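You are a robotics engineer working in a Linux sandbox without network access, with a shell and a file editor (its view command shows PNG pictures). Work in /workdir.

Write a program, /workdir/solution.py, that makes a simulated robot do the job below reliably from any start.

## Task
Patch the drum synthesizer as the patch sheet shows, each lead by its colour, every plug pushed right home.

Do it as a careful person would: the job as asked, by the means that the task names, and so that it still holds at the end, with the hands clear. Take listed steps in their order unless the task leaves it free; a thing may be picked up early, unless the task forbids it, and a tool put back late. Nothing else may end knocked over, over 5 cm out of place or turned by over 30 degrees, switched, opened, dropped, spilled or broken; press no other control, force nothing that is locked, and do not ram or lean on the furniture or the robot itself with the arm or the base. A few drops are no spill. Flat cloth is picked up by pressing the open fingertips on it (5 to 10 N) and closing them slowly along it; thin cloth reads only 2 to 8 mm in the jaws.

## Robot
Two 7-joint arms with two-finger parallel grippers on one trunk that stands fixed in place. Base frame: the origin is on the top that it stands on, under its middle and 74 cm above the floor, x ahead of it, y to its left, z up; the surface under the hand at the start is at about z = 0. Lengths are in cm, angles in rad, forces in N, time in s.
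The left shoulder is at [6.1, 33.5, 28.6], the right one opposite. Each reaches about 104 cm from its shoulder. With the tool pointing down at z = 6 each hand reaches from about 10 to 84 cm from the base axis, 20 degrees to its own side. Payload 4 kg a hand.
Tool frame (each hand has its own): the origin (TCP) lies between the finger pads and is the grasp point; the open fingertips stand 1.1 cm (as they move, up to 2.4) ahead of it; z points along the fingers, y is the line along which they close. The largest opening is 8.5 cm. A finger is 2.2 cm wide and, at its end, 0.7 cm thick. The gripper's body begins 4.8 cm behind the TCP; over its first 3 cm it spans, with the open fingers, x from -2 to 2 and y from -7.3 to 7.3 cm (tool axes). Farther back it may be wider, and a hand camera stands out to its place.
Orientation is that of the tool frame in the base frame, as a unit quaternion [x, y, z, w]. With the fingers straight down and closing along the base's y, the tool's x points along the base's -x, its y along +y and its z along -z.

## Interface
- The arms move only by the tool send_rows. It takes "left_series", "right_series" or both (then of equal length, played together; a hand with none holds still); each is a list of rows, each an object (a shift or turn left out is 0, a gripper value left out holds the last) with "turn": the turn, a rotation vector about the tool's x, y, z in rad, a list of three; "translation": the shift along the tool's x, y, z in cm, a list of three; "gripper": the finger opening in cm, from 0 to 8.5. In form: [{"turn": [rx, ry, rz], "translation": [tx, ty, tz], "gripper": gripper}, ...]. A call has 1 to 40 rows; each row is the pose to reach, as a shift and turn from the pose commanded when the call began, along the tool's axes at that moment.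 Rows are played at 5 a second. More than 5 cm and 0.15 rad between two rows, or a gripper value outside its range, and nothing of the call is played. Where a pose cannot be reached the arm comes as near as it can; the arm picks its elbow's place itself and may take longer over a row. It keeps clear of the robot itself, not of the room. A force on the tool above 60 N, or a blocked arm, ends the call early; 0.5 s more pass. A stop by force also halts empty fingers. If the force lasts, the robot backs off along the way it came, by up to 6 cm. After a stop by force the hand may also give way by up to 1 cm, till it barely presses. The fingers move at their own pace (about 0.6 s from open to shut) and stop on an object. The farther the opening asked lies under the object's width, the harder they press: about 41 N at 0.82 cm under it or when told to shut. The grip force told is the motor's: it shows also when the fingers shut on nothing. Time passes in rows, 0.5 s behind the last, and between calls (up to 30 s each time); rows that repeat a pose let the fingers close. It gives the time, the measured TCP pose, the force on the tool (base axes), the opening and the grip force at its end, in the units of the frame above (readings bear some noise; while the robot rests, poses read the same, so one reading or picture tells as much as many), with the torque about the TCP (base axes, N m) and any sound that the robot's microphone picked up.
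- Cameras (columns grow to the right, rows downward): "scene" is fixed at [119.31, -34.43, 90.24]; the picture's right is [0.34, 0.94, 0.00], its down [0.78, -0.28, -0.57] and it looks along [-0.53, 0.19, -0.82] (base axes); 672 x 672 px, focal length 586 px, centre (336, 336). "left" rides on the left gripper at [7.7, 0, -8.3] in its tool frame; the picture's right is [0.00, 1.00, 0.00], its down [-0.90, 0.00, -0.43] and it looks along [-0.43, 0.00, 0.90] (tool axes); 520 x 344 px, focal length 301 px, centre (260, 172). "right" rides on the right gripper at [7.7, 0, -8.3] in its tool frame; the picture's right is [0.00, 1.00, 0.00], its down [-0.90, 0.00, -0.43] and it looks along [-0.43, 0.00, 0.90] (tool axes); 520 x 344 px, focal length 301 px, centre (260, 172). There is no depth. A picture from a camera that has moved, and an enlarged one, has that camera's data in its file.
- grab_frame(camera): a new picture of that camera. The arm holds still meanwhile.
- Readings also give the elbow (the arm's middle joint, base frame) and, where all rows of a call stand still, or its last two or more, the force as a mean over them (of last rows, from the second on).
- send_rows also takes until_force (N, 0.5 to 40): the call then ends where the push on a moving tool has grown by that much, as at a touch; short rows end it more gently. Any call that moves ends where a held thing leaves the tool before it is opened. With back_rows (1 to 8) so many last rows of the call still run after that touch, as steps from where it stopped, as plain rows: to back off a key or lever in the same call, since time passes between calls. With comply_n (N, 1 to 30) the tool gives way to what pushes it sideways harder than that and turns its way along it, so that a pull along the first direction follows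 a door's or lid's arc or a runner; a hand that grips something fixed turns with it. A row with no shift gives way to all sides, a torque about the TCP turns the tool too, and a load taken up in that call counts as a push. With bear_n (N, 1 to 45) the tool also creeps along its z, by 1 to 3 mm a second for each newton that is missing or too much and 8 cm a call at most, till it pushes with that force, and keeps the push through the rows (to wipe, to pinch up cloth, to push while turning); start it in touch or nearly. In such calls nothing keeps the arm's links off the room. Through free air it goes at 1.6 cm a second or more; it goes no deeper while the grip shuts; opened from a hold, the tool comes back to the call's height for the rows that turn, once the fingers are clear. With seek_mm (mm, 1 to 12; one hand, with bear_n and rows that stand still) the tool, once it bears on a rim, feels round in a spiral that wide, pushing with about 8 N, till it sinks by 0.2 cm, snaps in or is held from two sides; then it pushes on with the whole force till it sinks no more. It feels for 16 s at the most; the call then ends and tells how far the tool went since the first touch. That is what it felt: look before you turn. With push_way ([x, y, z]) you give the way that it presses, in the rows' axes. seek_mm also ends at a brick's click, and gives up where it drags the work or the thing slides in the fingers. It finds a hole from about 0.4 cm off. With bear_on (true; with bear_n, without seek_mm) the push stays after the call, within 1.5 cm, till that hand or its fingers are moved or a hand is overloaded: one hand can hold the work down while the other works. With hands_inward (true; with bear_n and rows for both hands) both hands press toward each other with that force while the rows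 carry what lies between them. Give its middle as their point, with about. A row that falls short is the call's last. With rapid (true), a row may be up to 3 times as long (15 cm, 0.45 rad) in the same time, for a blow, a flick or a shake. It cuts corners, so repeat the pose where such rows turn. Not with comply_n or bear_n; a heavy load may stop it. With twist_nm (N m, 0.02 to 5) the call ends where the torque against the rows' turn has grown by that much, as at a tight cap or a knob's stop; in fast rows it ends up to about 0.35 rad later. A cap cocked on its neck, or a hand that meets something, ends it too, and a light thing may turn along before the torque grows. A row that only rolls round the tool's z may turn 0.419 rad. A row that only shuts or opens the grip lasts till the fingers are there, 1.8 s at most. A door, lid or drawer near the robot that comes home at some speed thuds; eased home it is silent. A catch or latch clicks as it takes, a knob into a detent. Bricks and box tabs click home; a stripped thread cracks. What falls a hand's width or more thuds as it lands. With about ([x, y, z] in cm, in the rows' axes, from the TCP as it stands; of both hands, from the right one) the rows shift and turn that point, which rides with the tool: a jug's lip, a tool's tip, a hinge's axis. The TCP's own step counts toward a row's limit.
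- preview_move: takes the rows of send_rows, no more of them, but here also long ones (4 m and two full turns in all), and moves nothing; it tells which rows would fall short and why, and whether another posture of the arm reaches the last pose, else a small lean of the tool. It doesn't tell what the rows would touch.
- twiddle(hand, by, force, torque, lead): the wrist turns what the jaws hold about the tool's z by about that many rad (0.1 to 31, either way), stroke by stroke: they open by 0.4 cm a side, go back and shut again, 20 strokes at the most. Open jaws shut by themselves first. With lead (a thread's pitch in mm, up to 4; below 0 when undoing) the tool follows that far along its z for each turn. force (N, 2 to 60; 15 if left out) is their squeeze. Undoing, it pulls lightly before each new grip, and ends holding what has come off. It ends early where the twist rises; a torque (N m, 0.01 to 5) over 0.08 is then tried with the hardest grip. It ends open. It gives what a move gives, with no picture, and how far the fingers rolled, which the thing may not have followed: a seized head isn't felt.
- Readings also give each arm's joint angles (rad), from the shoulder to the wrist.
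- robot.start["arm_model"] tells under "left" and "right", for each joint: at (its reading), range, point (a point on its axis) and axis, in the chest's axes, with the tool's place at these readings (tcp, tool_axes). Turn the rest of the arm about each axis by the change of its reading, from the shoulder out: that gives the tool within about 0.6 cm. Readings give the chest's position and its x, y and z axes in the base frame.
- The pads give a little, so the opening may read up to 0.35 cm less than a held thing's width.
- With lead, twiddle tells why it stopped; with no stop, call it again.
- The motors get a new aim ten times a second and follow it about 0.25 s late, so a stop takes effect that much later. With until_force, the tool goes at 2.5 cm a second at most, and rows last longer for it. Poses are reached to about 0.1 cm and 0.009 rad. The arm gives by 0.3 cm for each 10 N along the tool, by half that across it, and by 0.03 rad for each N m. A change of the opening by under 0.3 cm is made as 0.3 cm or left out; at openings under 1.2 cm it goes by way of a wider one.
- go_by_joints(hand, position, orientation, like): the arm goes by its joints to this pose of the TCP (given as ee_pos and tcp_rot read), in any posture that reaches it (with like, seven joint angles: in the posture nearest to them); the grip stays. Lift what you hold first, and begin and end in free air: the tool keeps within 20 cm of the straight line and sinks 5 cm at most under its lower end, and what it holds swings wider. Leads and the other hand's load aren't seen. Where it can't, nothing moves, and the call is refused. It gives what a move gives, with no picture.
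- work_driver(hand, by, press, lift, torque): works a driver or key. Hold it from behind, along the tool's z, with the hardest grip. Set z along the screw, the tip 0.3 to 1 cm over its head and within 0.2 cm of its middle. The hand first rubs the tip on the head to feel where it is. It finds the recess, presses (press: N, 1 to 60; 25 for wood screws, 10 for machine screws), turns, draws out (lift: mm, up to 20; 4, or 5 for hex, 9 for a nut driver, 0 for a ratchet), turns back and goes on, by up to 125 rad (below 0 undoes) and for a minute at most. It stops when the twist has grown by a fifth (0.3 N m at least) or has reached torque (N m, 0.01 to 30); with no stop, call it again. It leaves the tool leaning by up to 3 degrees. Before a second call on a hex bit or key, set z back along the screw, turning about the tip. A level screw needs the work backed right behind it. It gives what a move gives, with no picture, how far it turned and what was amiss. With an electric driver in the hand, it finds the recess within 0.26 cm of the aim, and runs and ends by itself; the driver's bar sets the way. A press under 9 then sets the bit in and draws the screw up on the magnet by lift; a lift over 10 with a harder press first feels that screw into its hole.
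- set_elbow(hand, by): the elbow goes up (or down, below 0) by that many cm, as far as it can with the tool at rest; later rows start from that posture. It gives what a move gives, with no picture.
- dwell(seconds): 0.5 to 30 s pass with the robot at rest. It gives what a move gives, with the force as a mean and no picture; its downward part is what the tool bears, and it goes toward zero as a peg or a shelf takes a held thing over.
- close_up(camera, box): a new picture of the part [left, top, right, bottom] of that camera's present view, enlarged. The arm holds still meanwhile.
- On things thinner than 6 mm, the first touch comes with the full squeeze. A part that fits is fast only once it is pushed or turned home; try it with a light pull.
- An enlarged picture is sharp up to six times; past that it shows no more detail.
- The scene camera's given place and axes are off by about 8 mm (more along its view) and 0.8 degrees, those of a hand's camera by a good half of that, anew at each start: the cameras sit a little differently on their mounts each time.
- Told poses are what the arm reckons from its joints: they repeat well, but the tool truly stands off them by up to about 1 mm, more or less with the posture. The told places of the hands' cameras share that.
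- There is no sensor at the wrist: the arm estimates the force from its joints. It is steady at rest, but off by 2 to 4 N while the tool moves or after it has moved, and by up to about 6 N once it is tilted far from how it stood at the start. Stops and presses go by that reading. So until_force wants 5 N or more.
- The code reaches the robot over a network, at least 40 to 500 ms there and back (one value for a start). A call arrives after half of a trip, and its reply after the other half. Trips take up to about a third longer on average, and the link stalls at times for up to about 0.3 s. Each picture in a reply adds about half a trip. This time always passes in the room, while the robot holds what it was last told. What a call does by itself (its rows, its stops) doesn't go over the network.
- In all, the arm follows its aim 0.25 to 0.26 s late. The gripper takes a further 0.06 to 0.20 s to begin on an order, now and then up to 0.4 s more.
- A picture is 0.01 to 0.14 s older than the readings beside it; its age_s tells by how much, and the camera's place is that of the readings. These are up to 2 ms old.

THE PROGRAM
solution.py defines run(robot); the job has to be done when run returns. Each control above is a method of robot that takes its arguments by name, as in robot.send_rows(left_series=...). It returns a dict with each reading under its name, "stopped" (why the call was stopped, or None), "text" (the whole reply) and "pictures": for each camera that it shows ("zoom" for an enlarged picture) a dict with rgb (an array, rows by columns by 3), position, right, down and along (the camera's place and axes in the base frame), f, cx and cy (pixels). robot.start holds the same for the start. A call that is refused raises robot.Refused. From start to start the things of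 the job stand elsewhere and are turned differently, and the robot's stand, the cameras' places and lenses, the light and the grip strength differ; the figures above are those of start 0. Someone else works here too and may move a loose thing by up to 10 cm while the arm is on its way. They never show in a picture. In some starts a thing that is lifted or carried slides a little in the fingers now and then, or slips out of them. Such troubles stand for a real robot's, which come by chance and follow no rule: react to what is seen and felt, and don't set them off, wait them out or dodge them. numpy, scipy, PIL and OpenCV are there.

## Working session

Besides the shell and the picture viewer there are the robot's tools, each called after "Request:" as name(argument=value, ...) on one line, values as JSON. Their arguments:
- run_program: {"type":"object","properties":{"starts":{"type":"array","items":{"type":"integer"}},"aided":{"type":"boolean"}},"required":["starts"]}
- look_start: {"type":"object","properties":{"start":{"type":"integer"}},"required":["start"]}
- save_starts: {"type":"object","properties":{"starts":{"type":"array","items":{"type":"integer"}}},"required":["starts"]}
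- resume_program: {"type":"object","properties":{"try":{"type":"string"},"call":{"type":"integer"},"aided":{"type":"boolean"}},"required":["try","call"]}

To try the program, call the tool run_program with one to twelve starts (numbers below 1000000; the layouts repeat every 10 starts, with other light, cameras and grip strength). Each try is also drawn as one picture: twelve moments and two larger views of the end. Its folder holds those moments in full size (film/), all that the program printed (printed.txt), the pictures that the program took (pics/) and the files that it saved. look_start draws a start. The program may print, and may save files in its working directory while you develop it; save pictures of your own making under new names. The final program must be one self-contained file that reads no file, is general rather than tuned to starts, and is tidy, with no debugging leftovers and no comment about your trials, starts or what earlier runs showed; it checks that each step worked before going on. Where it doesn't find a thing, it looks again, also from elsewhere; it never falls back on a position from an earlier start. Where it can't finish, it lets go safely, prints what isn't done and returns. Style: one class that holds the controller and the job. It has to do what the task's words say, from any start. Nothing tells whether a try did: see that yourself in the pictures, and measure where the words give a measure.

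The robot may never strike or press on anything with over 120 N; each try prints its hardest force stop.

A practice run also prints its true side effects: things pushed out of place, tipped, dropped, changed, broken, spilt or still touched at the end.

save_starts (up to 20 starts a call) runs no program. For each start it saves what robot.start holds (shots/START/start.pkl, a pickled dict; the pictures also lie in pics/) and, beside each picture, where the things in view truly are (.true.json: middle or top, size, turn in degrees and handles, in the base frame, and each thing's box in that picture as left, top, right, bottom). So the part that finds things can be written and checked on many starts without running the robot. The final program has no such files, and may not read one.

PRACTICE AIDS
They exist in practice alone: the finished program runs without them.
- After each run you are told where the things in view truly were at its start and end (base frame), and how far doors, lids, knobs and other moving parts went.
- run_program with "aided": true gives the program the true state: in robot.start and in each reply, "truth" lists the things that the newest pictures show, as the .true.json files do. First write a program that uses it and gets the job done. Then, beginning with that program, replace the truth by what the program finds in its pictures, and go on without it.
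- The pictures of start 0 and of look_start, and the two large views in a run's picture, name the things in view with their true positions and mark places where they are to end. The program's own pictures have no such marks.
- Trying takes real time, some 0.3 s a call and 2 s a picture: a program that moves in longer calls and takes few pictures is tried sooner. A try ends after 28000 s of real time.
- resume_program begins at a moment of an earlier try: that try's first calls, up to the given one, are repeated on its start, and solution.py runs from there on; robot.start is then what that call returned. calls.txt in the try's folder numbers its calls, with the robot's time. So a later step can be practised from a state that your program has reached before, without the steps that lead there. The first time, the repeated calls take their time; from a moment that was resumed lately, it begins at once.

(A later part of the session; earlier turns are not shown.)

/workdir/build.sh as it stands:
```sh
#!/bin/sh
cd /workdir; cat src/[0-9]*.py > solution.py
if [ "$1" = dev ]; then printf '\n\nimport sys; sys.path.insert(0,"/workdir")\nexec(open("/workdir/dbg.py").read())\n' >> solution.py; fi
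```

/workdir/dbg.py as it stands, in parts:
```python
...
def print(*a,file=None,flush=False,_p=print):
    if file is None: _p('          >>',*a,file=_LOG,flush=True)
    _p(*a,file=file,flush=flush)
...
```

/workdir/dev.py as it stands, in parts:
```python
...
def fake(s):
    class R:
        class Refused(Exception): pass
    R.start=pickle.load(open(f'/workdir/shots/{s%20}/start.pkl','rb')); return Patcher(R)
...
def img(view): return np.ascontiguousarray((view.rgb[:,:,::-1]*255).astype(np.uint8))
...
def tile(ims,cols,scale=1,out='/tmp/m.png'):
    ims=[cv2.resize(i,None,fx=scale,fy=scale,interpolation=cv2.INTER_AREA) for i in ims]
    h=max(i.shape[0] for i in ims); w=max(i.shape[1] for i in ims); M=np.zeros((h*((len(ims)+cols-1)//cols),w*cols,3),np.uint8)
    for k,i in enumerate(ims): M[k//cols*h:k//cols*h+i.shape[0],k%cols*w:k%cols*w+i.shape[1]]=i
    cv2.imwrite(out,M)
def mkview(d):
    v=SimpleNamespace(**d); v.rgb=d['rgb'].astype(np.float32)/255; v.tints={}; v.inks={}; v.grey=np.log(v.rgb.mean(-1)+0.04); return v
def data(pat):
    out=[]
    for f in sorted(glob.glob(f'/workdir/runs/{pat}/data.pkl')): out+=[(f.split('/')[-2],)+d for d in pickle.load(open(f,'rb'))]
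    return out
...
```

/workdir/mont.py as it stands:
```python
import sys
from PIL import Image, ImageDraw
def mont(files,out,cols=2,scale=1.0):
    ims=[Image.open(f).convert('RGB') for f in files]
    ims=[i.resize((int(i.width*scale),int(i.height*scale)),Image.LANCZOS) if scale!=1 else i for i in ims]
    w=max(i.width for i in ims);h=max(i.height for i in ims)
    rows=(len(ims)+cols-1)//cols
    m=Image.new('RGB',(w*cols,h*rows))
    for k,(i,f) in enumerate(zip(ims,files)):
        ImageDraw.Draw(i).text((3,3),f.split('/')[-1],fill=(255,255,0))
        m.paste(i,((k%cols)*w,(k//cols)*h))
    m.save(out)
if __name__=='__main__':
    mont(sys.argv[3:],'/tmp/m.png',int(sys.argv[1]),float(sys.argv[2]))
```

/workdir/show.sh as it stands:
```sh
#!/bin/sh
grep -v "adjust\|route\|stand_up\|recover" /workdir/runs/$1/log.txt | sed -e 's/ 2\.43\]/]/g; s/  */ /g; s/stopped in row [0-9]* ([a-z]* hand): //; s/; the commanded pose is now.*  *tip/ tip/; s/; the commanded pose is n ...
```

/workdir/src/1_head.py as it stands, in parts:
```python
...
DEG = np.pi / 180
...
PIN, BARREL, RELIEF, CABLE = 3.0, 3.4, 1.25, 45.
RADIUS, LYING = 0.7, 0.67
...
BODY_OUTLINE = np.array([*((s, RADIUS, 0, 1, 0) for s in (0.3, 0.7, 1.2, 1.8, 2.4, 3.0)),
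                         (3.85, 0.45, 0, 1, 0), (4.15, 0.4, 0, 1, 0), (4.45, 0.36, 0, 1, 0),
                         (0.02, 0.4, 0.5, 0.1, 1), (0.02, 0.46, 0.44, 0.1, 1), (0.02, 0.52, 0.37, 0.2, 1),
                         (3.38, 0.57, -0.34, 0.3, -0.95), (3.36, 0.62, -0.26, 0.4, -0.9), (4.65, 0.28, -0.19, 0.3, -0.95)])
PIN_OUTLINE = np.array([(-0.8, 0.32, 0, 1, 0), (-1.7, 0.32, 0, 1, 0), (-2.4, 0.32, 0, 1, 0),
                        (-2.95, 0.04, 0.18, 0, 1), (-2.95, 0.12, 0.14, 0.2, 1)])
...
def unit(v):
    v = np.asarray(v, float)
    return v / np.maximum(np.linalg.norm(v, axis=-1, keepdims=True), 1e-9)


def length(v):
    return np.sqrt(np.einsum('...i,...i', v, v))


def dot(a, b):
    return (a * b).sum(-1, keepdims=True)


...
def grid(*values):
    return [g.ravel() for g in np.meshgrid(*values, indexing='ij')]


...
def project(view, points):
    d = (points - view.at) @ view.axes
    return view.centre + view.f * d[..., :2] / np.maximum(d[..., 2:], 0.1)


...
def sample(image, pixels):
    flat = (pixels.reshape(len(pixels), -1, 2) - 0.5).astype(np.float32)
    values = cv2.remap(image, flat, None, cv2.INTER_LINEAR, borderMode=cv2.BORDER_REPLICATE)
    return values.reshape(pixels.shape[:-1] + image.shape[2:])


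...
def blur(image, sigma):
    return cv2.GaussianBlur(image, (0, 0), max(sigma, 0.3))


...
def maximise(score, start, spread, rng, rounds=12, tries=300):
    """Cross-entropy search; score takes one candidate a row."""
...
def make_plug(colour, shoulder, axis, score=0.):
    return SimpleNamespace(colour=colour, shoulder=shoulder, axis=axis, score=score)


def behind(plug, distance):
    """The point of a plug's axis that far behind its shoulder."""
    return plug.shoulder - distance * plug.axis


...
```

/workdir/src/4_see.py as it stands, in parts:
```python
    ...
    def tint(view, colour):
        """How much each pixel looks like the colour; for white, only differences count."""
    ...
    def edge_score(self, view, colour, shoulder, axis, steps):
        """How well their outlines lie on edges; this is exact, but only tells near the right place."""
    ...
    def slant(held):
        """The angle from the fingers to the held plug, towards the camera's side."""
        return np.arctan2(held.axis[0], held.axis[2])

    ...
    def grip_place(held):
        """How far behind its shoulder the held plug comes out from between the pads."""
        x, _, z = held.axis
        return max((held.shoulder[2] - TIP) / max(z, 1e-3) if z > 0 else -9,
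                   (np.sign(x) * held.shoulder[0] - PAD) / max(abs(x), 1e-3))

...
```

View /workdir/start0/pics/000_scene.png

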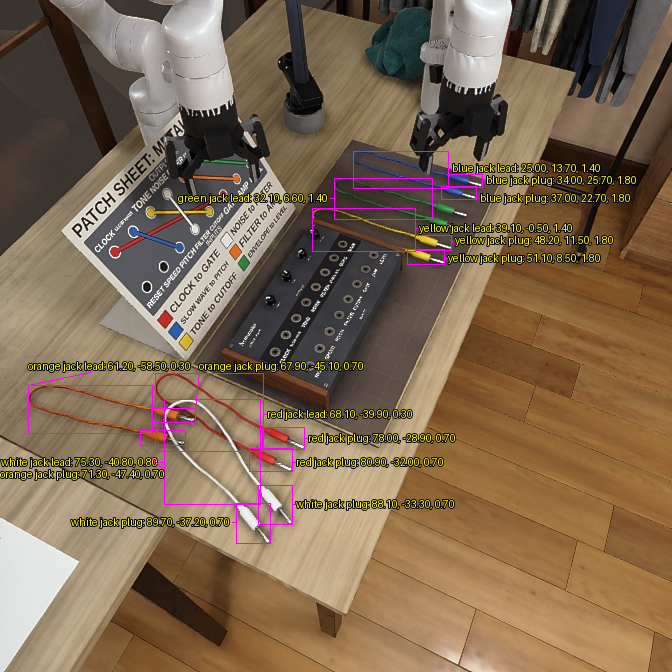

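```bash
cd /workdir && python3 mont.py 2 1.0 runs/016_start0/film/11_566s.png runs/016_start4/film/11*.png runs/016_start5/film/11*.png runs/016_start1/film/11*.png && python3 -c "
from PIL import Image; print(Image.open('/tmp/m.png').size)"; cat dev.py t7.py | head -120
```

```text
(1280, 800)
import sys,json,glob,pickle,time,cv2,numpy as np
sys.path.insert(0,'/workdir')
import solution as S
from solution import *
np.set_printoptions(precision=2,suppress=True,linewidth=170)
def raw(f):
    d=json.load(open(f.replace('.png','.json'))); d['rgb']=cv2.imread(f)[:,:,::-1].copy(); return d
def fake(s):
    class R:
        class Refused(Exception): pass
    R.start=pickle.load(open(f'/workdir/shots/{s%20}/start.pkl','rb')); return Patcher(R)
def truth(s):
    T={}
    for k in (s%10,s%10+10):
        for c in ('scene','left','right'):
            for t in json.load(open(f'/workdir/shots/{k}/pics/000_{c}.true.json'))['things']:
                if 'plug' in t['name']: T[(t['name'].split()[0],tuple(np.round(t['centre'],0)))]=t
    return [SimpleNamespace(colour=k[0],axis=heading((t['yaw']-90)*DEG),shoulder=np.array(t['centre'])+0.8*heading((t['yaw']-90)*DEG),score=1) for k,t in T.items()]
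def img(view): return np.ascontiguousarray((view.rgb[:,:,::-1]*255).astype(np.uint8))
def line(im,view,P,col=(0,255,255),closed=False): cv2.polylines(im,[np.round((project(view,np.array(P))-0.5)*8).astype(np.int32)],closed,col,1,cv2.LINE_AA,3)
def tile(ims,cols,scale=1,out='/tmp/m.png'):
    ims=[cv2.resize(i,None,fx=scale,fy=scale,interpolation=cv2.INTER_AREA) for i in ims]
    h=max(i.shape[0] for i in ims); w=max(i.shape[1] for i in ims); M=np.zeros((h*((len(ims)+cols-1)//cols),w*cols,3),np.uint8)
    for k,i in enumerate(ims): M[k//cols*h:k//cols*h+i.shape[0],k%cols*w:k%cols*w+i.shape[1]]=i
    cv2.imwrite(out,M)
def mkview(d):
    v=SimpleNamespace(**d); v.rgb=d['rgb'].astype(np.float32)/255; v.tints={}; v.inks={}; v.grey=np.log(v.rgb.mean(-1)+0.04); return v
def data(pat):
    out=[]
    for f in sorted(glob.glob(f'/workdir/runs/{pat}/data.pkl')): out+=[(f.split('/')[-2],)+d for d in pickle.load(open(f,'rb'))]
    return out
def strip(v,p,image=None,scale=40):
    ray=unit(p.shoulder-v.at); side=unit(np.cross(p.axis,ray))
    return flatten(v,v.rgb if image is None else image,behind(p,1.0),side,-p.axis,(3.5,9.5),scale)
from dev import *
W=pickle.load(open('/tmp/world.pkl','rb'))
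def world(s):
    P=fake(s); P.synth,P.mat,P.sheet=W[s]
    T=truth(s); P.patch={'red':[0,13],'blue':[1,10],'yellow':[2,12],'white':[3,11],'orange':[4,14],'green':[5,15]}
    P.loose={c:[p for p in T if p.colour==c] for c in P.patch}
    P.readings=dict(P.readings)
    for h in HANDS: setq(P,h,np.array([0,*REST,1.57]))
    P.hand=min(HANDS,key=lambda h:length(P.arms[h].shoulder-P.synth[0]))
    return P,T
def setq(P,h,q):
    p,R,_=P.forward(q,h); P.readings[h+'_joint angles']=q; P.readings[h+'_ee_pos']=p; P.readings[h+'_tcp_rot']=Rotation.from_matrix(R).as_quat(); P.readings[h+'_gripper_width']=2.4
G=grid(np.array([0, 18, 24, 30, 37, 44, 51, 57]), np.arange(-60, 61, 12),np.array([-60, -35, -16, -8, 0, 8, 16, 35, 60]), (0, 1))
if __name__=='__main__':
  for s in range(10):
    P,T=world(s); out=[]; t=time.time()
    for p in sorted(T,key=lambda p:(p.colour,P.to_synth(p.shoulder))):
        pl=P.grasp(p)
        out.append(p.colour[0]+(' --' if not pl else ' %.1f'%pl.cost+('' if pl.cost<1.5 else '(%d,%d,%d,%d)'%tuple(g[pl.index] for g in G))))
    print(s,P.hand,' | '.join(out),'%.1fs'%((time.time()-t)/len(T)))
```

View /tmp/m.png

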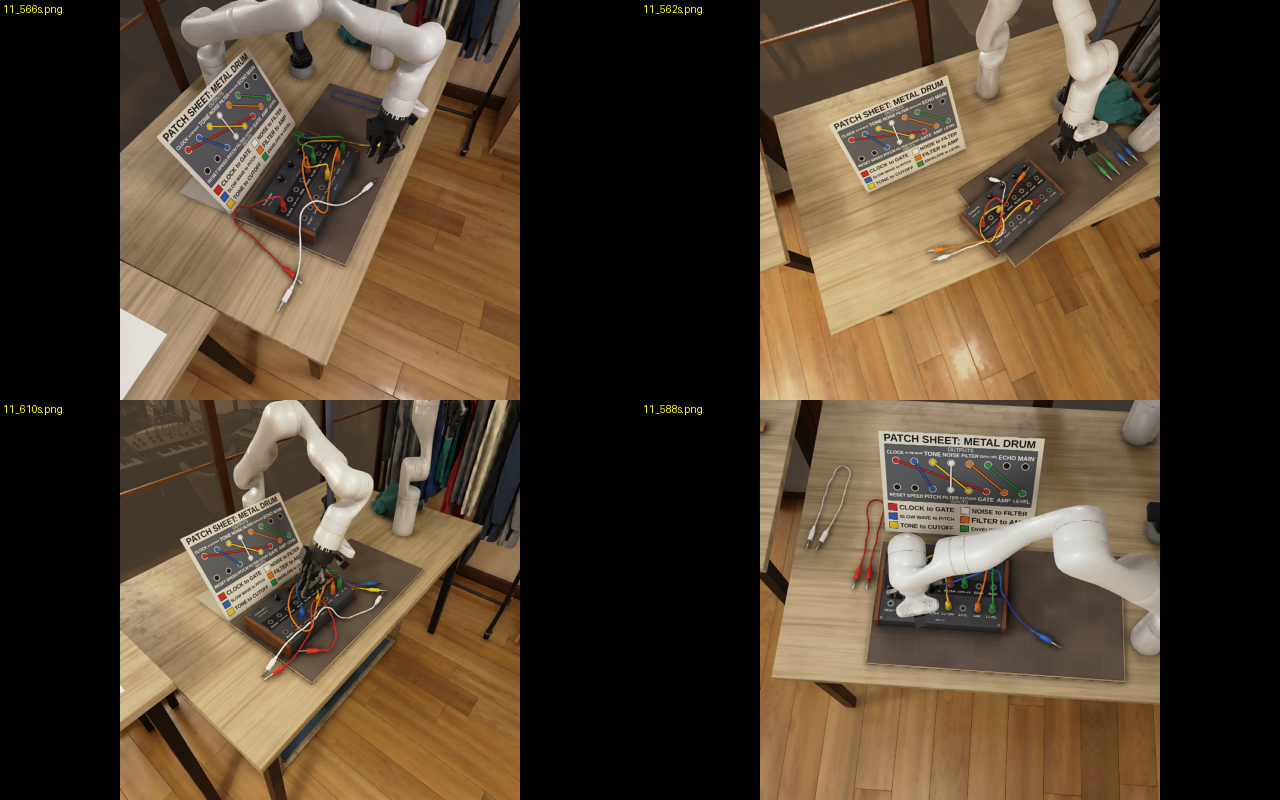

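```bash
cd /workdir && for s in 1 4 5; do echo "## $s"; ./show.sh 016_start$s 110 | grep -v "held\|touch\|SANK\|confirm" | sed -e 's/guess off.*//' | tr '\n' ';' | sed -e 's/;[0-9]* =====/\n=/g'; echo; done
```

```text
## 1
33 ===== red [];46 examine [-25.5 5.6 -6.2]@269,-3 s0.97 ;46 grasp left cost 6.7 tilt 27 skew -60 roll 0 open 7.6;red lead: the fingers did not close on the barrel
= yellow [];80 examine [21.2 -12. -4.8]@269,2 s0.98 ;80 grasp left cost 1.3 tilt 26 skew 24 roll 0 open 3.5;109 insert 12
= yellow [12];142 examine [25.7 -12.3 -4.8]@303,3 s0.97 ;142 grasp left cost 0.1 tilt 33 skew 0 roll -0 open 2.4;170 insert 2
= green [2, 12];218 examine [31.3 -12. -4.9]@270,1 s0.99 ;218 grasp left cost 0.6 tilt 45 skew 12 roll -0 open 2.9;248 insert 15
= green [2, 12, 15];279 examine [36.9 -11.4 -4.9]@322,-0 s1.00 ;279 grasp left cost 0.1 tilt 37 skew 0 roll -0 open 2.4;308 insert 5
= orange [2, 5, 12, 15];345 examine [-34.9 -2.4 -6.2]@239,-5 s0.96 ;345 grasp left cost 1.8 tilt 39 skew -17 roll 8 open 3.5;378 insert 4
= orange [2, 4, 5, 12, 15];424 examine [-27.6 0.1 -5.5]@204,-22 s0.93 ;424 grasp left cost 0.4 tilt 22 skew 6 roll 7 open 2.4;455 insert 14
= white [2, 4, 5, 12, 14, 15];493 examine [-35.6 15.7 -6.2]@259,-5 s1.00 ;493 grasp left cost 8.0 tilt 52 skew -49 roll 8 open 7.6;white lead: the fingers did not close on the barrel
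= blue [2, 4, 5, 12, 14, 15];533 examine [41.3 -12. -4.9]@271,-1 s1.00 ;533 grasp left cost 2.0 tilt 50 skew 24 roll 0 open 3.5;567 insert 10;588 END 7 {'red': 1, 'orange': 0, 'yellow': 0, 'green': 0, 'blue': 0, 'white': 1} cpu 29;
## 4
32 ===== yellow [];39 examine [21.3 -12. -4.9]@270,1 s0.87 ;39 grasp right cost 1.2 tilt 25 skew 24 roll 0 open 3.5;63 insert 12
= yellow [12];104 examine [26.2 -12.2 -4.6]@310,-14 s0.92 ;104 grasp right cost 0.1 tilt 16 skew 0 roll -0 open 2.4;126 insert 2
= red [2, 12];168 examine [-21.9 7.2 -6.1]@271,-2 s0.99 ;168 grasp right cost 1.7 tilt 34 skew -6 roll -8 open 2.4;192 insert 0
= red [0, 2, 12];227 examine [-26.9 4.3 -6.1]@225,-5 s0.99 ;227 grasp right cost 0.2 tilt 25 skew 0 roll 0 open 2.4;250 insert 13
= white [0, 2, 12, 13];276 stop the arm was blocked [-24.8 2. 8.2] w2.50;white lead: the hand met something;279 stop the arm was blocked [-24.1 2. 10.4] w2.50
= green [0, 2, 12, 13];282 stop stopped (right hand): the arm was blocked [-4.3 -14.2 9.] w2.43;green lead: the arm met something
= orange [0, 2, 12, 13];292 examine [-33.3 7.2 -6.1]@295,-2 s0.93 ;292 grasp right cost 3.8 tilt 42 skew -48 roll -0 open 5.5;orange lead: something is under the fingers;305 stop the arm was blocked [-32.9 8.3 11.5] w5.60
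= blue [0, 2, 12, 13];blue lead: the arm fell short
= white [0, 2, 12, 13];325 examine [-28. -1.9 -6.1]@291,-3 s1.00 ;325 grasp right cost 2.5 tilt 41 skew -36 roll 0 open 4.3;338 lay_down
= orange [0, 2, 12, 13];355 examine [-38.7 3.7 -6.1]@283,-1 s0.81 ;355 grasp right cost 4.2 tilt 50 skew -48 roll 0 open 5.5;367 lay_down
= green [0, 2, 12, 13];green lead: no plug was found within reach
= blue [0, 2, 12, 13];blue lead: no plug was found within reach
= orange [0, 2, 12, 13];446 examine [-10.4 -6. -6.2]@173,-11 s0.51 ;456 stop the arm was blocked [32.7 -6.9 6.9] w2.75;orange lead: the hand met something
= white [0, 2, 12, 13];464 examine [-32.1 -15.4 -6.1]@250,-1 s1.00 ;464 grasp right cost 1.3 tilt 56 skew -12 roll -0 open 2.9;476 lay_down
= green [0, 2, 12, 13];green lead: no plug was found within reach
= blue [0, 2, 12, 13];blue lead: no plug was found within reach;562 END 4 {'red': 0, 'orange': 3, 'yellow': 0, 'green': 3, 'blue': 3, 'white': 3} cpu 33;
## 5
36 ===== yellow [];46 examine [21.4 -11.8 -4.8]@270,2 s0.87 ;46 grasp right cost 1.4 tilt 26 skew 24 roll 0 open 3.5;76 insert 12
= yellow [12];108 examine: none; guess [16. 16.5 -4.9]@50,0 s0.57;124 examine [11.2 9.9 0.7]@26,0 s0.52 ;124 grasp right cost 4.3 tilt 30 skew -31 roll 8 open 4.3;yellow lead: the plug has moved
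= red [12];147 examine [-21.3 12.6 -6.]@270,-0 s0.99 ;147 grasp right cost 0.7 tilt 24 skew 0 roll -0 open 2.4;178 insert 0;red lead: the plug did not snap home;211 lay_down
= orange [12];243 examine [-30.7 -5.9 -6.]@284,-2 s0.85 ;243 grasp right cost 0.2 tilt 35 skew 0 roll 0 open 2.4;271 insert 4
= orange [4, 12];301 examine [-30.8 -7.1 -5.9]@215,2 s0.88 ;301 grasp right cost 2.7 tilt 20 skew -3 roll -8 open 2.4;329 insert 14
= white [4, 12, 14];363 examine [-22.4 -10.4 -6.]@262,-6 s0.99 ;363 grasp right cost 0.7 tilt 24 skew 8 roll -8 open 2.9;392 insert 11;white lead: the plug did not snap home;416 lay_down
= green [4, 12, 14];439 examine [31.4 -11.8 -4.7]@270,3 s0.99 ;439 grasp right cost 0.3 tilt 27 skew 0 roll 0 open 2.4;467 insert 15
= green [4, 12, 14, 15];495 examine [30.3 -8.2 -4.8]@321,-10 s0.98 ;495 grasp right cost 0.1 tilt 20 skew 0 roll -0 open 2.4;523 insert 5
= blue [4, 5, 12, 14, 15];553 examine [41.4 -11.8 -4.8]@270,3 s0.99 ;553 grasp right cost 0.4 tilt 33 skew 0 roll 0 open 2.4;588 insert 10;610 END 6 {'red': 1, 'orange': 0, 'yellow': 1, 'green': 0, 'blue': 0, 'white': 1} cpu 26;
```

```bash
cd /workdir && grep -n "" runs/016_start0/log.txt | sed -n 14,26p | cut -c1-200; sed -n 85,104p runs/016_start0/calls.txt | cut -c1-160; for s in 1 4 5; do grep -B1 "insert" runs/016_start$s/log.txt | grep held | sed -e 's/  */ /g' | cut -d' ' -f5-9,14-25 | cut -c1-110; done
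```

```text
14:  41    95    stop touch 6  tip -0.07 [ 3.3 -3.3  6.4] w1.33
15:  42   100    stop stopped in row 2 (right hand): it sank and bears again, or is held from two sides; the commanded pose is now t  tip -1.96 [ 3.5 -3.3  4.5] w1.33
16:  43   103    heard touch 28 snap tip -2.93 [ 3.5 -3.3  3.5] w1.33
17:  45   107 ===== yellow [12]
18:  48   107 confirm ['[ 9.4 10.1  0.7]@131,0 s0.64', '[ 5.8 -1.7  0.7]@274,0 s0.58']
19:  52   123 examine [11.  10.   0.7]@21,0 s0.57 guess off 1.7 ERR [-15.76  -2.89   0.66] yaw 21 pitch 90
20:  52   123 grasp right cost 3.4 tilt 37 skew -18 roll 8 open 3.5 q [-0.2  0.7 -0.4  1.6 -0.4  1.2  2.4]
21:  52   123    route vias 1
22:          >> yellow lead: the fingers did not close on the barrel
23:  60   149 recover
24:  61   152 ===== red [12]
25:  64   152 confirm ['[-24.4  -4.5  -6. ]@269,0 s1.00', '[-28.7  -4.4  -6. ]@269,0 s1.00']
26:  64   152    route vias 1
85 201.7 s go_by_joints
86 206.0 s send_rows
87 206.5 s close_up
88 208.4 s send_rows
89 210.9 s send_rows
90 217.7 s send_rows
91 220.6 s send_rows
92 222.4 s send_rows
93 225.0 s send_rows
94 225.4 s grab_frame
95 227.1 s close_up
96 227.9 s close_up
97 231.5 s go_by_joints
98 234.1 s go_by_joints
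99 234.6 s grab_frame
100 236.7 s send_rows
101 237.2 s grab_frame
102 240.1 s send_rows
103 240.6 s grab_frame
104 242.2 s close_up
b18 s1.61 B[-0.46 2.43] y-0.04 b19 s1.75 B[-0.29 2.43] | true b19 s1.93 B[-0.53 2.43] TIPERR [-0.13
b23 s1.31 B[-0.14 2.43] y-0.04 b32 s0.97 B[0.54 2.43] | true b25 s1.72 B[-0.35 2.43] TIPERR [-0.08
b15 s1.39 B[-0.55 2.43] y-0.02 b17 s1.21 B[-0.26 2.43] 
b25 s1.28 B[-0.27 2.43] y-0.06 b24 s1.20 B[0.11 2.43] 
b11 s1.43 B[-0.73 2.43] y-0.08 b18 s1.35 B[-0.23 2.43] | true b12 s1.79 B[-0.75 2.43] TIPERR [-0.09
b19 s0.98 B[-0. 2.43] y-0.02 b24 s0.95 B[0.11 2.43] | true b25 s1.53 B[-0.37 2.43] TIPERR [-0.22
b10 s1.41 B[-0.81 2.43] y-0.04 b13 s1.35 B[-0.53 2.43] | true b9 s1.73 B[-0.71 2.43] TIPERR [-0.1
b32 s1.66 B[-0.24 2.43] y0.13 b22 s1.68 B[-0.14 2.43] | true b33 s1.94 B[-0.49 2.43] TIPERR [
b28 s1.56 B[-0.12 2.43] y0.13 b24 s1.40 B[0.08 2.43] | true b29 s1.92 B[-0.42 2.43] TIPERR [
b23 s1.41 B[-0.27 2.43] y0.15 b22 s1.24 B[-0. 2.43] | true b24 s1.65 B[-0.46 2.43] TIPERR [
b23 s1.03 B[0.28 2.43] y0.14 b30 s1.07 B[0.45 2.43] | true b24 s1.37 B[-0.04 2.43] TIPERR [
b20 s1.80 B[-0.49 2.43] y0.03 b18 s1.78 B[-0.36 2.43] | true b21 s1.94 B[-0.67 2.43] TIPERR [
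b23 s1.50 B[-0.15 2.43] y0.09 b21 s1.49 B[-0.09 2.43] | true b23 s1.71 B[-0.22 2.43] TIPERR [-0.03
b14 s1.41 B[-0.24 2.43] y0.01 b23 s1.18 B[0.08 2.43] | true b15 s1.50 B[-0.35 2.43] TIPERR [
b21 s1.44 B[-0.11 2.43] y0.06 b25 s1.38 B[0.13 2.43] | true b21 s1.68 B[-0.27 2.43] TIPERR [
b49 s0.98 B[0.56 2.43] y0.08 b37 s0.86 B[0.77 2.43] | true b45 s1.46 B[0.11 2.43] TIPERR [
b11 s1.21 B[0.12 2.43] y0.04 b28 s1.13 B[0.35 2.43] 
b15 s1.43 B[-0.06 2.43] y-0.02 b27 s1.25 B[0.27 2.43] 
b24 s1.59 B[-0.11 2.43] y0.05 b26 s1.34 B[0.23 2.43] | true b25 s1.75 B[-0.25 2.43] TIPERR [-0.
```

```bash
cd /workdir && grep -n "" runs/016_start0/log.txt | sed -n 28,36p | cut -c1-130; sed -n 74,85p runs/016_start0/calls.txt | cut -c1-160 | tr '\n' ';'
```

```text
28:  69   165 grasp right cost 0.3 tilt 29 skew 12 roll 0 open 2.9 q [-0.2  1.  -0.   1.1 -0.6  0.9  1.5]
29:  77   179   held b62 s1.19 B[0.18 2.43] y-0.00 sc0.65 w1.33 | exp b60 s1.30 B[0.24 2.43] | true b61 s1.33 B[0.16 2.43] TIPERR 
30:  77   179 stand_up
31:  77   179    route vias 1
32:  84   197   held b29 s1.22 B[0.1  2.43] y0.02 sc0.63 w1.33 | exp b25 s1.19 B[0.18 2.43] | true b39 s1.51 B[-0.12  2.43] TIPERR
33:  84   197 insert 0
34:  87   206   held b39 s1.30 B[0.01 2.43] y-0.00 sc0.50 w1.33 | exp b29 s1.22 B[0.1  2.43] | true b40 s1.45 B[-0.11  2.43] TIPER
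35:  89   211    stop touch 6  tip -0.05 [-12.1   2.5   6.2] w1.33
36:  90   218    stop stopped in row 2 (right hand): it sank and bears again, or is held from two sides; the commanded pose is now
74 175.4 s send_rows;75 177.0 s send_rows;76 179.4 s send_rows;77 179.9 s close_up;78 182.7 s go_by_joints;79 184.5 s go_by_joints;80 189.9 s send_rows;81 193.1 s send_rows;82 194.5 s send_rows;83 197.1 s send_rows;84 197.6 s close_up;85 201.7 s go_by_joints;
```

```bash
cd /workdir && cat > solution.py <<'EOF'
import numpy as np
from scipy.spatial.transform import Rotation
np.set_printoptions(precision=2,suppress=True,linewidth=200)
def run(robot):
    def rep(r,tag):
        p=np.array(r['right_ee_pos']); R=Rotation.from_quat(r['right_tcp_rot']).as_matrix()
        T=[t for t in r.get('truth') or [] if t['name']=='red jack plug']
        t=min(T,key=lambda t:np.linalg.norm(np.array(t['centre'])-p)) if T else None
        tilt=np.degrees(np.arccos(-R[2,2]))
        print(tag,p,'F',np.array(r['right_wrist_force'])@R,'g',r['right_gripper_force'],r['right_gripper_width'],'' if not t else ((np.array(t['centre'])-p)@R,'b %.0f'%(t['tilt']-tilt)),r.get('stopped') or '')
    r=robot.grab_frame(camera='scene')
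    r=robot.dwell(seconds=0.5); rep(r,'0')
    robot.close_up(camera='scene',box=[230,290,370,430])
    for k in range(9):
        r=robot.send_rows(right_series=[{'translation':[0,0,0.4]}]); rep(r,k)
    robot.close_up(camera='scene',box=[230,290,370,430])
    for k in range(3):
        r=robot.send_rows(right_series=[{'translation':[0,0,0.4]}]); rep(r,k)
    r=robot.send_rows(right_series=[{'translation':[0.8,0,-0.5]}]); rep(r,'off')
    r=robot.send_rows(right_series=[{'translation':[0,0,-4]}]); rep(r,'up')
EOF
```

```text
(no output)
```

Request:
resume_program(try="016_start0", call=80, aided=true)

```text
start 0: the program ran to its end; ended at 211 s after 18 calls; force stops 0; side effects: ps red b is still touched; picture: runs/017_start0/film.png
truly, at the start (base frame, cm): red jack lead middle [68.1, -39.9, 0.3]; red jack plug middle [80.9, -32.0, 0.7], turned 134.0 degrees; red jack plug middle [78.0, -28.9, 0.7], turned 134.0 degrees; blue jack lead middle [25.0, 13.7, 1.4]; blue jack plug middle [37.0, 22.7, 1.8], turned 135.0 degrees; blue jack plug middle [34.0, 25.7, 1.8], turned 135.0 degrees; yellow jack lead middle [39.1, -0.5, 1.4]; yellow jack plug middle [51.1, 8.5, 1.8], turned 135.0 degrees; yellow jack plug middle [48.2, 11.5, 1.8], turned 135.0 degrees; white jack lead middle [75.3, -40.8, 0.8]; white jack plug middle [89.7, -37.2, 0.7], turned 112.0 degrees; white jack plug middle [88.1, -33.3, 0.7], turned 112.0 degrees; orange jack lead middle [61.2, -58.5, 0.3]; orange jack plug middle [71.3, -47.4, 0.7], turned 146.0 degrees; orange jack plug middle [67.9, -45.1, 0.7], turned 146.0 degrees; green jack lead middle [32.1, 6.6, 1.4]
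truly, at the end (base frame, cm): red jack lead middle [65.9, -29.2, 5.7]; red jack plug middle [82.5, -32.2, 0.7], turned 101.0 degrees; red jack plug middle [72.5, -14.5, 7.3], turned 135.0 degrees; blue jack lead middle [25.0, 13.7, 1.4]; blue jack plug middle [37.0, 22.7, 1.8], turned 135.0 degrees; blue jack plug middle [34.0, 25.7, 1.8], turned 135.0 degrees; yellow jack lead middle [50.0, -8.3, 8.8]; yellow jack plug middle [59.3, -10.9, 7.5], turned -135.0 degrees; yellow jack plug middle [48.7, 11.8, 2.3], turned -174.0 degrees; white jack lead middle [74.4, -37.0, 0.3]; white jack plug middle [89.6, -37.2, 0.7], turned 95.0 degrees; white jack plug middle [88.5, -33.5, 0.7], turned 94.0 degrees; orange jack lead middle [61.2, -58.5, 0.3]; orange jack plug middle [71.3, -47.4, 0.7], turned 146.0 degrees; orange jack plug middle [67.9, -45.1, 0.7], turned 146.0 degrees; green jack lead middle [32.1, 6.6, 1.4]
0 [ 71.13 -16.    10.05] F [-1.12  1.42 -1.05] g 40.7 1.33 (array([ 0.63, -0.02,  2.73]), 'b 62') 
0 [ 71.22 -15.88   9.68] F [ 0.56  1.7  -1.5 ] g 40.7 1.33 (array([ 0.55, -0.07,  2.74]), 'b 62') 
1 [ 71.41 -15.81   9.48] F [ 0.51  0.92 -3.65] g 41.1 1.33 (array([ 0.58, -0.09,  2.75]), 'b 61') 
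2 [ 71.48 -15.8    9.45] F [ 0.06  0.3  -8.81] g 41.0 1.33 (array([ 0.6 , -0.06,  2.72]), 'b 61') 
3 [ 71.65 -15.68   9.39] F [ -0.05   0.03 -12.16] g 40.7 1.33 (array([ 0.59, -0.03,  2.76]), 'b 61') 
4 [ 71.77 -15.62   9.34] F [  0.68  -0.93 -16.07] g 41.0 1.33 (array([ 0.61, -0.08,  2.72]), 'b 60') 
5 [ 72.03 -15.44   9.06] F [  2.1   -0.74 -16.19] g 40.5 1.33 (array([ 0.47, -0.07,  2.8 ]), 'b 53') 
6 [ 72.21 -15.29   8.73] F [  4.65  -0.25 -15.45] g 41.2 1.33 (array([ 0.42, -0.02,  2.86]), 'b 44') 
7 [ 72.29 -15.11   8.25] F [  5.95   0.52 -13.78] g 40.8 1.33 (array([ 0.37, -0.1 ,  2.86]), 'b 41') 
8 [ 72.44 -14.98   7.91] F [  7.31   0.76 -12.63] g 40.3 1.33 (array([ 0.3, -0.1,  2.9]), 'b 37') 
0 [ 72.52 -14.86   7.38] F [ 8.31  0.88 -8.84] g 41.1 1.33 (array([ 0.28, -0.07,  2.97]), 'b 30') 
1 [ 72.43 -14.74   6.42] F [ 4.32 -0.28 -4.26] g 40.4 1.33 (array([ 0.18, -0.12,  2.97]), 'b 27') 
2 [ 72.44 -14.75   6.4 ] F [  2.45  -1.   -10.08] g 40.1 1.33 (array([ 0.24, -0.06,  2.98]), 'b 28') 
off [ 72.66 -14.65   6.46] F [-3.45 -1.42 -5.4 ] g 40.6 1.33 (array([0.18, 0.  , 3.  ]), 'b 28') 
up [ 71.72 -15.38  10.02] F [-1.82  0.22 -1.41] g 40.8 1.33 (array([ 0.17, -0.07,  2.96]), 'b 28')
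```

```bash
cd /workdir && ./build.sh && cat t9.py && time python3 t9.py '016*' | tail -20
```

```text
from dev import *
P=fake(0); ims=[]; E=[]
for run,kind,a,b,t,views,w in data(sys.argv[1]):
    if kind!='held' or not t: continue
    v=mkview(views); P.pose=lambda:w
    if len(sys.argv)>2:  # refit from a perturbed truth as expectation
        rng=np.random.default_rng(len(E)); be=P.slant(t)+rng.normal()*0.1; ax=np.array([np.sin(be),0,np.cos(be)])
        a=make_plug(a.colour,behind(t,P.grip_place(t))+[0.2+rng.normal()*.25,0,0]+1.3*ax,ax); b=P.fit_held(v,a)
    e=behind(b,-PIN)-behind(t,-PIN)+[0,0,0.2]; E.append([*e,(P.slant(b)-P.slant(t))/DEG])
    if length(e)>0.5:
        print(run,a.colour,e,'b %.0f/%.0f sc %.2f'%(P.slant(b)/DEG,P.slant(t)/DEG,b.score)); im=img(v); p,R=w
        for pl,col in((b,(255,255,0)),):
            for s in(-3,0,3.4,4.65):
                r={-3:.3,4.65:.33}.get(s,.7); an=np.linspace(0,6.283,24)[:,None]
                line(im,v,p+(behind(pl,s)+r*(np.cos(an)*[0,1,0]+np.sin(an)*np.cross([0,1,0],pl.axis)))@R.T,col)
        ims.append(im[:,170:350])
E=np.array(E); print(len(E),'median',np.median(E,0),'p80',np.percentile(abs(E),80,0))
if ims: tile(ims[:16],8,1.1)
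016_start0 red [-0.59  0.12  0.39] b 29/39 sc 0.63
016_start0 white [ 0.09  0.13 -2.24] b 105/65 sc 0.44
016_start1 yellow [ 0.29 -0.01 -0.59] b 63/57 sc 0.56
016_start1 yellow [ 0.13 -0.05 -0.97] b 19/21 sc 0.43
016_start1 orange [-2.26  0.36  1.32] b 14/51 sc 0.39
016_start1 orange [-0.13  0.13 -0.75] b 5/11 sc 0.52
016_start4 yellow [-0.34  0.16  0.49] b 54/61 sc 0.56
016_start4 yellow [ 0.07  0.04 -0.7 ] b 22/27 sc 0.56
016_start4 white [-2.58  0.06  2.11] b 6/46 sc 0.40
016_start4 white [-3.53  0.15  2.74] b -11/29 sc 0.40
016_start5 red [-1.22 -0.1   3.14] b 4/23 sc 0.32
016_start5 orange [ 0.03 -0.    0.81] b 16/19 sc 0.41
016_start5 white [-1.61 -0.1   3.39] b 7/45 sc 0.26
61 median [-0.    0.05  0.04 -0.75] p80 [0.21 0.11 0.39 5.25]
real	0m1.618s
user	0m1.008s
sys	0m0.367s
```

```bash
cd /workdir && cat > t10.py <<'EOF'
from dev import *
P=fake(0); ims=[]
for run,kind,a,b,t,views,w in data(sys.argv[1]):
    if kind!='held' or a.colour!='white': continue
    v=mkview(views); p,R=w
    d=lambda h:'b%.0f s%.2f Bx%.2f'%(P.slant(h)/DEG,P.grip_place(h),behind(h,P.grip_place(h))[0])
    print(run,'exp',d(a),'| fit',d(b),'| true',t and d(t))
    ims.append(img(v)[:,150:370])
tile(ims,7,0.9)
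EOF
python3 t10.py '016*'
```

```text
016_start0 exp b60 s1.30 Bx0.24 | fit b105 s0.21 Bx1.10 | true b65 s1.52 Bx0.02
016_start4 exp b46 s1.30 Bx-0.14 | fit b6 s2.21 Bx0.02 | true b46 s1.69 Bx-0.22
016_start4 exp b33 s1.30 Bx-0.30 | fit b-11 s3.40 Bx-0.71 | true b29 s1.29 Bx-0.45
016_start5 exp b60 s1.34 Bx0.20 | fit b53 s0.86 Bx0.77 | true b60 s1.44 Bx0.19
016_start5 exp b37 s0.86 Bx0.77 | fit b49 s0.98 Bx0.56 | true b45 s1.46 Bx0.11
016_start5 exp b49 s0.98 Bx0.56 | fit b7 s3.38 Bx0.92 | true b45 s1.47 Bx0.14
```

View /tmp/m.png

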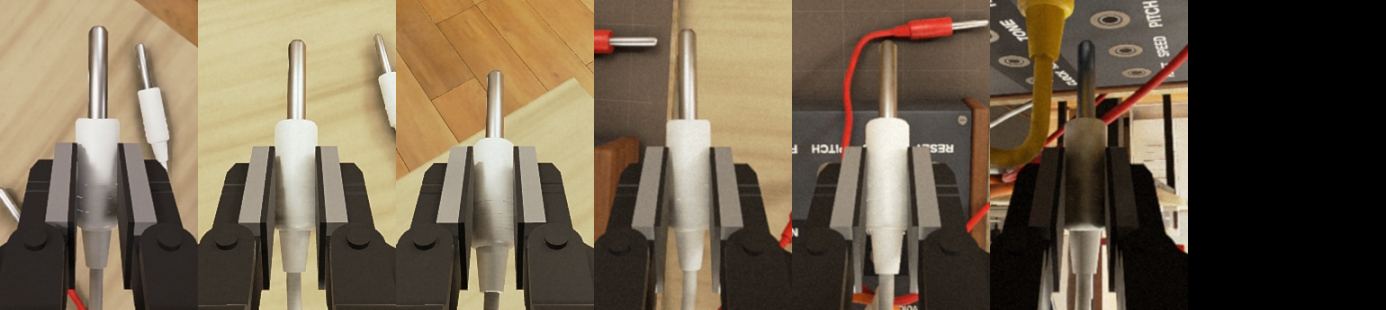

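```bash
cd /workdir && cat > t11.py <<'EOF'
from dev import *
P=fake(0)
D=[]
for run,kind,a,b,t,views,w in data(sys.argv[1]):
    if kind!='held' or not t: continue
    t=make_plug(t.colour,t.shoulder+[0,0,0]+np.array([0,0,-0.2]),t.axis)
    v=mkview(views); D.append((run,a,t,v,w,False))
    if a.colour!='white':
        m=blur(cv2.dilate((P.tint(v,a.colour)>0.2).astype(np.float32),np.ones((3,3))),0.8)[...,None]
        u=dict(views); rgb=views['rgb'].astype(np.float32); u['rgb']=(rgb*(1-m)+m*np.minimum(255,rgb.max(-1,keepdims=True)*np.float32([1.15,1.13,1.1]))).astype(np.uint8)
        D.append((run,make_plug('white',a.shoulder,a.axis),t,mkview(u),w,True))
OUT=np.array([(0.3,RADIUS,0,1,0),(0.7,RADIUS,0,1,0),(2.6,RADIUS,0,1,0),(3.0,RADIUS,0,1,0),*BODY_OUTLINE[6:],*PIN_OUTLINE])
def edges(view,shoulder,axis,steps,o):
    if 'log' not in view.inks: view.inks['log']=np.log(blur(view.rgb,0.6)+0.06)
    ray = unit(shoulder - 1.6 * axis - view.at)
    side, ahead = unit(np.cross(axis, ray)), unit(axis - ray * dot(axis, ray))
    bulge = np.cross(side, axis); bulge *= np.sign(dot(bulge, ahead))
    s, r, b, out, on = np.vstack([OUT, OUT * [1, -1, 1, -1, 1]]).T[..., None]
    points = shoulder[:, None] - s * axis[:, None] + r * side[:, None] + b * bulge[:, None]
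    pixels = project(view, points)
    across = 10 * (project(view, points + 0.1 * (out * side[:, None] + on * ahead[:, None])) - pixels)
    im=view.inks['log']
    d=np.stack([length(sample(im, pixels - step * across) - sample(im, pixels + step * across)) for step in steps],1)
    d=(d/(d+o['k'])).reshape(len(d),len(steps),2,-1)
    return (d.min(2)*o['mn']+d.mean(2)*(1-o['mn'])).mean((1,2))
def fit(view,expected,w,o):
    self=P
    def unpack(x):
        axis = np.stack([np.sin(x[:, 0]), 0 * x[:, 0], np.cos(x[:, 0])], -1)
        return pinch + x[:, 1:2] * axis + x[:, 2:3] * np.cross([0, 1, 0], axis) + x[:, 3:] * [0, 1, 0], axis
    def score(x, steps):
        shoulder, axis = unpack(x)
        S,A=p + shoulder @ R.T, axis @ R.T
        doubt = np.sqrt(1+(((x-[slant,place,0,0])/o['sig'])**2).sum(1))
        white=expected.colour=='white'
        sc=o['u']*edges(view,S,A,steps,o)
        e=o['ew'] if white else o['e']
        if e: sc=sc+e*self.edge_score(view, expected.colour,S,A, steps)
        return sc - o['pr'] * doubt
    (p, R), slant, place = w, self.slant(expected),self.grip_place(expected); pinch=behind(expected, place)
    x = np.column_stack(grid(slant + np.arange(-36, 37, 6) * DEG, np.arange(-1, 4.4, 0.12), (-0.4, 0, 0.4), [0]))
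    x = x[score(x, (0.08, 0.16)).argmax()]
    x, value = maximise(lambda x: score(x, (0.03, 0.06, 0.12)), x, [0.1, 0.2, 0.25, 0.05], self.rng, 10, 200)
    shoulder, axis = unpack(x[None])
    return make_plug(expected.colour, shoulder[0], axis[0], value)
base=dict(k=0.3,mn=0.5,u=1,e=0.5,ew=0.2,pr=0.02,sig=[0.15,0.4,0.2,0.3])
def test(slide=0,**kw):
    o={**base,**kw}; E=[]
    for k,(run,a,t,v,w,synth) in enumerate(D):
        rng=np.random.default_rng(k); be=P.slant(t)+rng.normal()*0.1; ax=np.array([np.sin(be),0,np.cos(be)])
        a=make_plug(a.colour,behind(t,1.4)+np.cross([0,1,0],ax)*rng.normal()*.15+(1.4+slide*(-1)**(k//2)+rng.normal()*.25)*ax,ax)
        b=fit(v,a,w,o); e=behind(b,-PIN)-behind(t,-PIN); E.append([e@np.cross([0,1,0],t.axis),e@t.axis,(P.slant(b)-P.slant(t))/DEG,a.colour=='white',b.score])
    E=np.array(E); s=''
    for wh in(0,1):
        F=E[E[:,3]==wh]; s+=' | med %s p80 %s gross %d/%d'%(np.median(F[:,:3],0),np.percentile(abs(F[:,:3]),80,0),(np.hypot(F[:,0],F[:,1])>0.8).sum(),len(F))
    print(slide,kw,s,flush=True); return E
if __name__=='__main__':
  for kw in eval(sys.argv[2]): test(**kw)
EOF
time python3 t11.py '016*' "[dict(u=0,e=1,ew=1,pr=0.015,sig=[.15,99,.2,.3]),{},dict(e=0,ew=0),dict(ew=0,pr=0.03),dict(mn=1),dict(k=0.6),dict(slide=1)]"
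```

```text
0 {'u': 0, 'e': 1, 'ew': 1, 'pr': 0.015, 'sig': [0.15, 99, 0.2, 0.3]}  | med [-0.07  0.02 -0.1 ] p80 [0.19 0.15 3.03] gross 4/55 | med [-0.04 -0.03 -0.74] p80 [ 1.63  0.34 16.71] gross 16/61
0 {}  | med [-0.09  0.03 -0.  ] p80 [0.22 0.18 2.45] gross 4/55 | med [ 0.01 -0.    0.02] p80 [0.39 0.17 5.39] gross 6/61
0 {'e': 0, 'ew': 0}  | med [-0.1   0.05 -0.17] p80 [0.26 0.19 2.14] gross 2/55 | med [-0.03  0.03 -0.03] p80 [0.41 0.14 4.95] gross 4/61
0 {'ew': 0, 'pr': 0.03}  | med [-0.1   0.03 -0.17] p80 [0.21 0.14 1.78] gross 0/55 | med [-0.03  0.02 -0.01] p80 [0.41 0.15 4.82] gross 2/61
0 {'mn': 1}  | med [-0.11  0.03  0.04] p80 [0.28 0.18 2.81] gross 5/55 | med [-0.   -0.01  0.12] p80 [0.41 0.18 5.75] gross 9/61
0 {'k': 0.6}  | med [-0.1   0.02  0.04] p80 [0.23 0.15 2.58] gross 4/55 | med [0.02 0.   0.01] p80 [0.41 0.17 5.62] gross 4/61
1 {}  | med [-0.11  0.03  0.27] p80 [0.27 0.16 2.63] gross 6/55 | med [ 0.02  0.   -0.05] p80 [0.33 0.18 6.08] gross 7/61
real	0m54.845s
user	0m53.543s
sys	0m0.768s
```

```bash
cd /workdir && sed -i 's/^OUT=np.array(\[(0.3.*/OUT=np.array([(0.3,RADIUS,0,1,0),(0.7,RADIUS,0,1,0),(2.6,RADIUS,0,1,0),(3.0,RADIUS,0,1,0),*BODY_OUTLINE[6:],*PIN_OUTLINE])\nif len(sys.argv)>3: OUT=np.vstack([BODY_OUTLINE,PIN_OUTLINE])/' t11.py && (python3 t11.py '016*' "[dict(ew=0,pr=0.035,mn=0),dict(ew=0,pr=0.035,mn=0,k=0.6),dict(ew=0.1,e=0.3,pr=0.035,mn=0,k=.5),dict(ew=0,pr=0.035,mn=0,slide=1),dict(ew=0,pr=0.05,mn=0,slide=1)]" & python3 t11.py '016*' "[dict(ew=0,pr=0.035,mn=0),dict(ew=0,pr=0.035,mn=0,k=0.6),dict(ew=0.1,e=0.3,pr=0.035,mn=0,k=.5),dict(ew=0,pr=0.035,mn=0,slide=1),dict(ew=0,e=0,pr=0.025,mn=0)]" full > /tmp/o2; wait; echo; cat /tmp/o2)
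```

```text
0 {'ew': 0, 'pr': 0.035, 'mn': 0}  | med [-0.07  0.02 -0.29] p80 [0.19 0.14 1.71] gross 0/55 | med [-0.01  0.02 -0.33] p80 [0.35 0.16 4.15] gross 1/61
0 {'ew': 0, 'pr': 0.035, 'mn': 0, 'k': 0.6}  | med [-0.08  0.03 -0.21] p80 [0.21 0.14 1.82] gross 0/55 | med [-0.01  0.   -0.25] p80 [0.37 0.16 4.55] gross 2/61
0 {'ew': 0.1, 'e': 0.3, 'pr': 0.035, 'mn': 0, 'k': 0.5}  | med [-0.07  0.03 -0.25] p80 [0.21 0.13 1.69] gross 0/55 | med [-0.    0.   -0.38] p80 [0.36 0.16 4.42] gross 1/61
1 {'ew': 0, 'pr': 0.035, 'mn': 0}  | med [-0.09  0.02  0.04] p80 [0.22 0.16 2.03] gross 2/55 | med [-0.04  0.02 -0.41] p80 [0.35 0.17 5.18] gross 5/61
1 {'ew': 0, 'pr': 0.05, 'mn': 0}  | med [-0.07  0.03  0.01] p80 [0.21 0.17 2.13] gross 2/55 | med [-0.01  0.02 -0.59] p80 [0.46 0.4  6.01] gross 11/61

0 {'ew': 0, 'pr': 0.035, 'mn': 0}  | med [-0.06  0.04 -0.34] p80 [0.19 0.14 1.77] gross 0/55 | med [-0.02  0.03 -0.25] p80 [0.38 0.16 4.72] gross 2/61
0 {'ew': 0, 'pr': 0.035, 'mn': 0, 'k': 0.6}  | med [-0.06  0.03 -0.27] p80 [0.2  0.14 2.03] gross 0/55 | med [-0.02  0.02 -0.39] p80 [0.44 0.16 4.73] gross 2/61
0 {'ew': 0.1, 'e': 0.3, 'pr': 0.035, 'mn': 0, 'k': 0.5}  | med [-0.07  0.02 -0.26] p80 [0.21 0.13 2.09] gross 0/55 | med [-0.01  0.01 -0.27] p80 [0.34 0.16 4.42] gross 1/61
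1 {'ew': 0, 'pr': 0.035, 'mn': 0}  | med [-0.08  0.02 -0.01] p80 [0.25 0.16 2.26] gross 2/55 | med [-0.07  0.02 -0.55] p80 [0.43 0.21 5.73] gross 8/61
0 {'ew': 0, 'e': 0, 'pr': 0.025, 'mn': 0}  | med [-0.07  0.02 -0.25] p80 [0.22 0.17 2.19] gross 1/55 | med [-0.03  0.03 -0.3 ] p80 [0.35 0.15 4.08] gross 2/61
```

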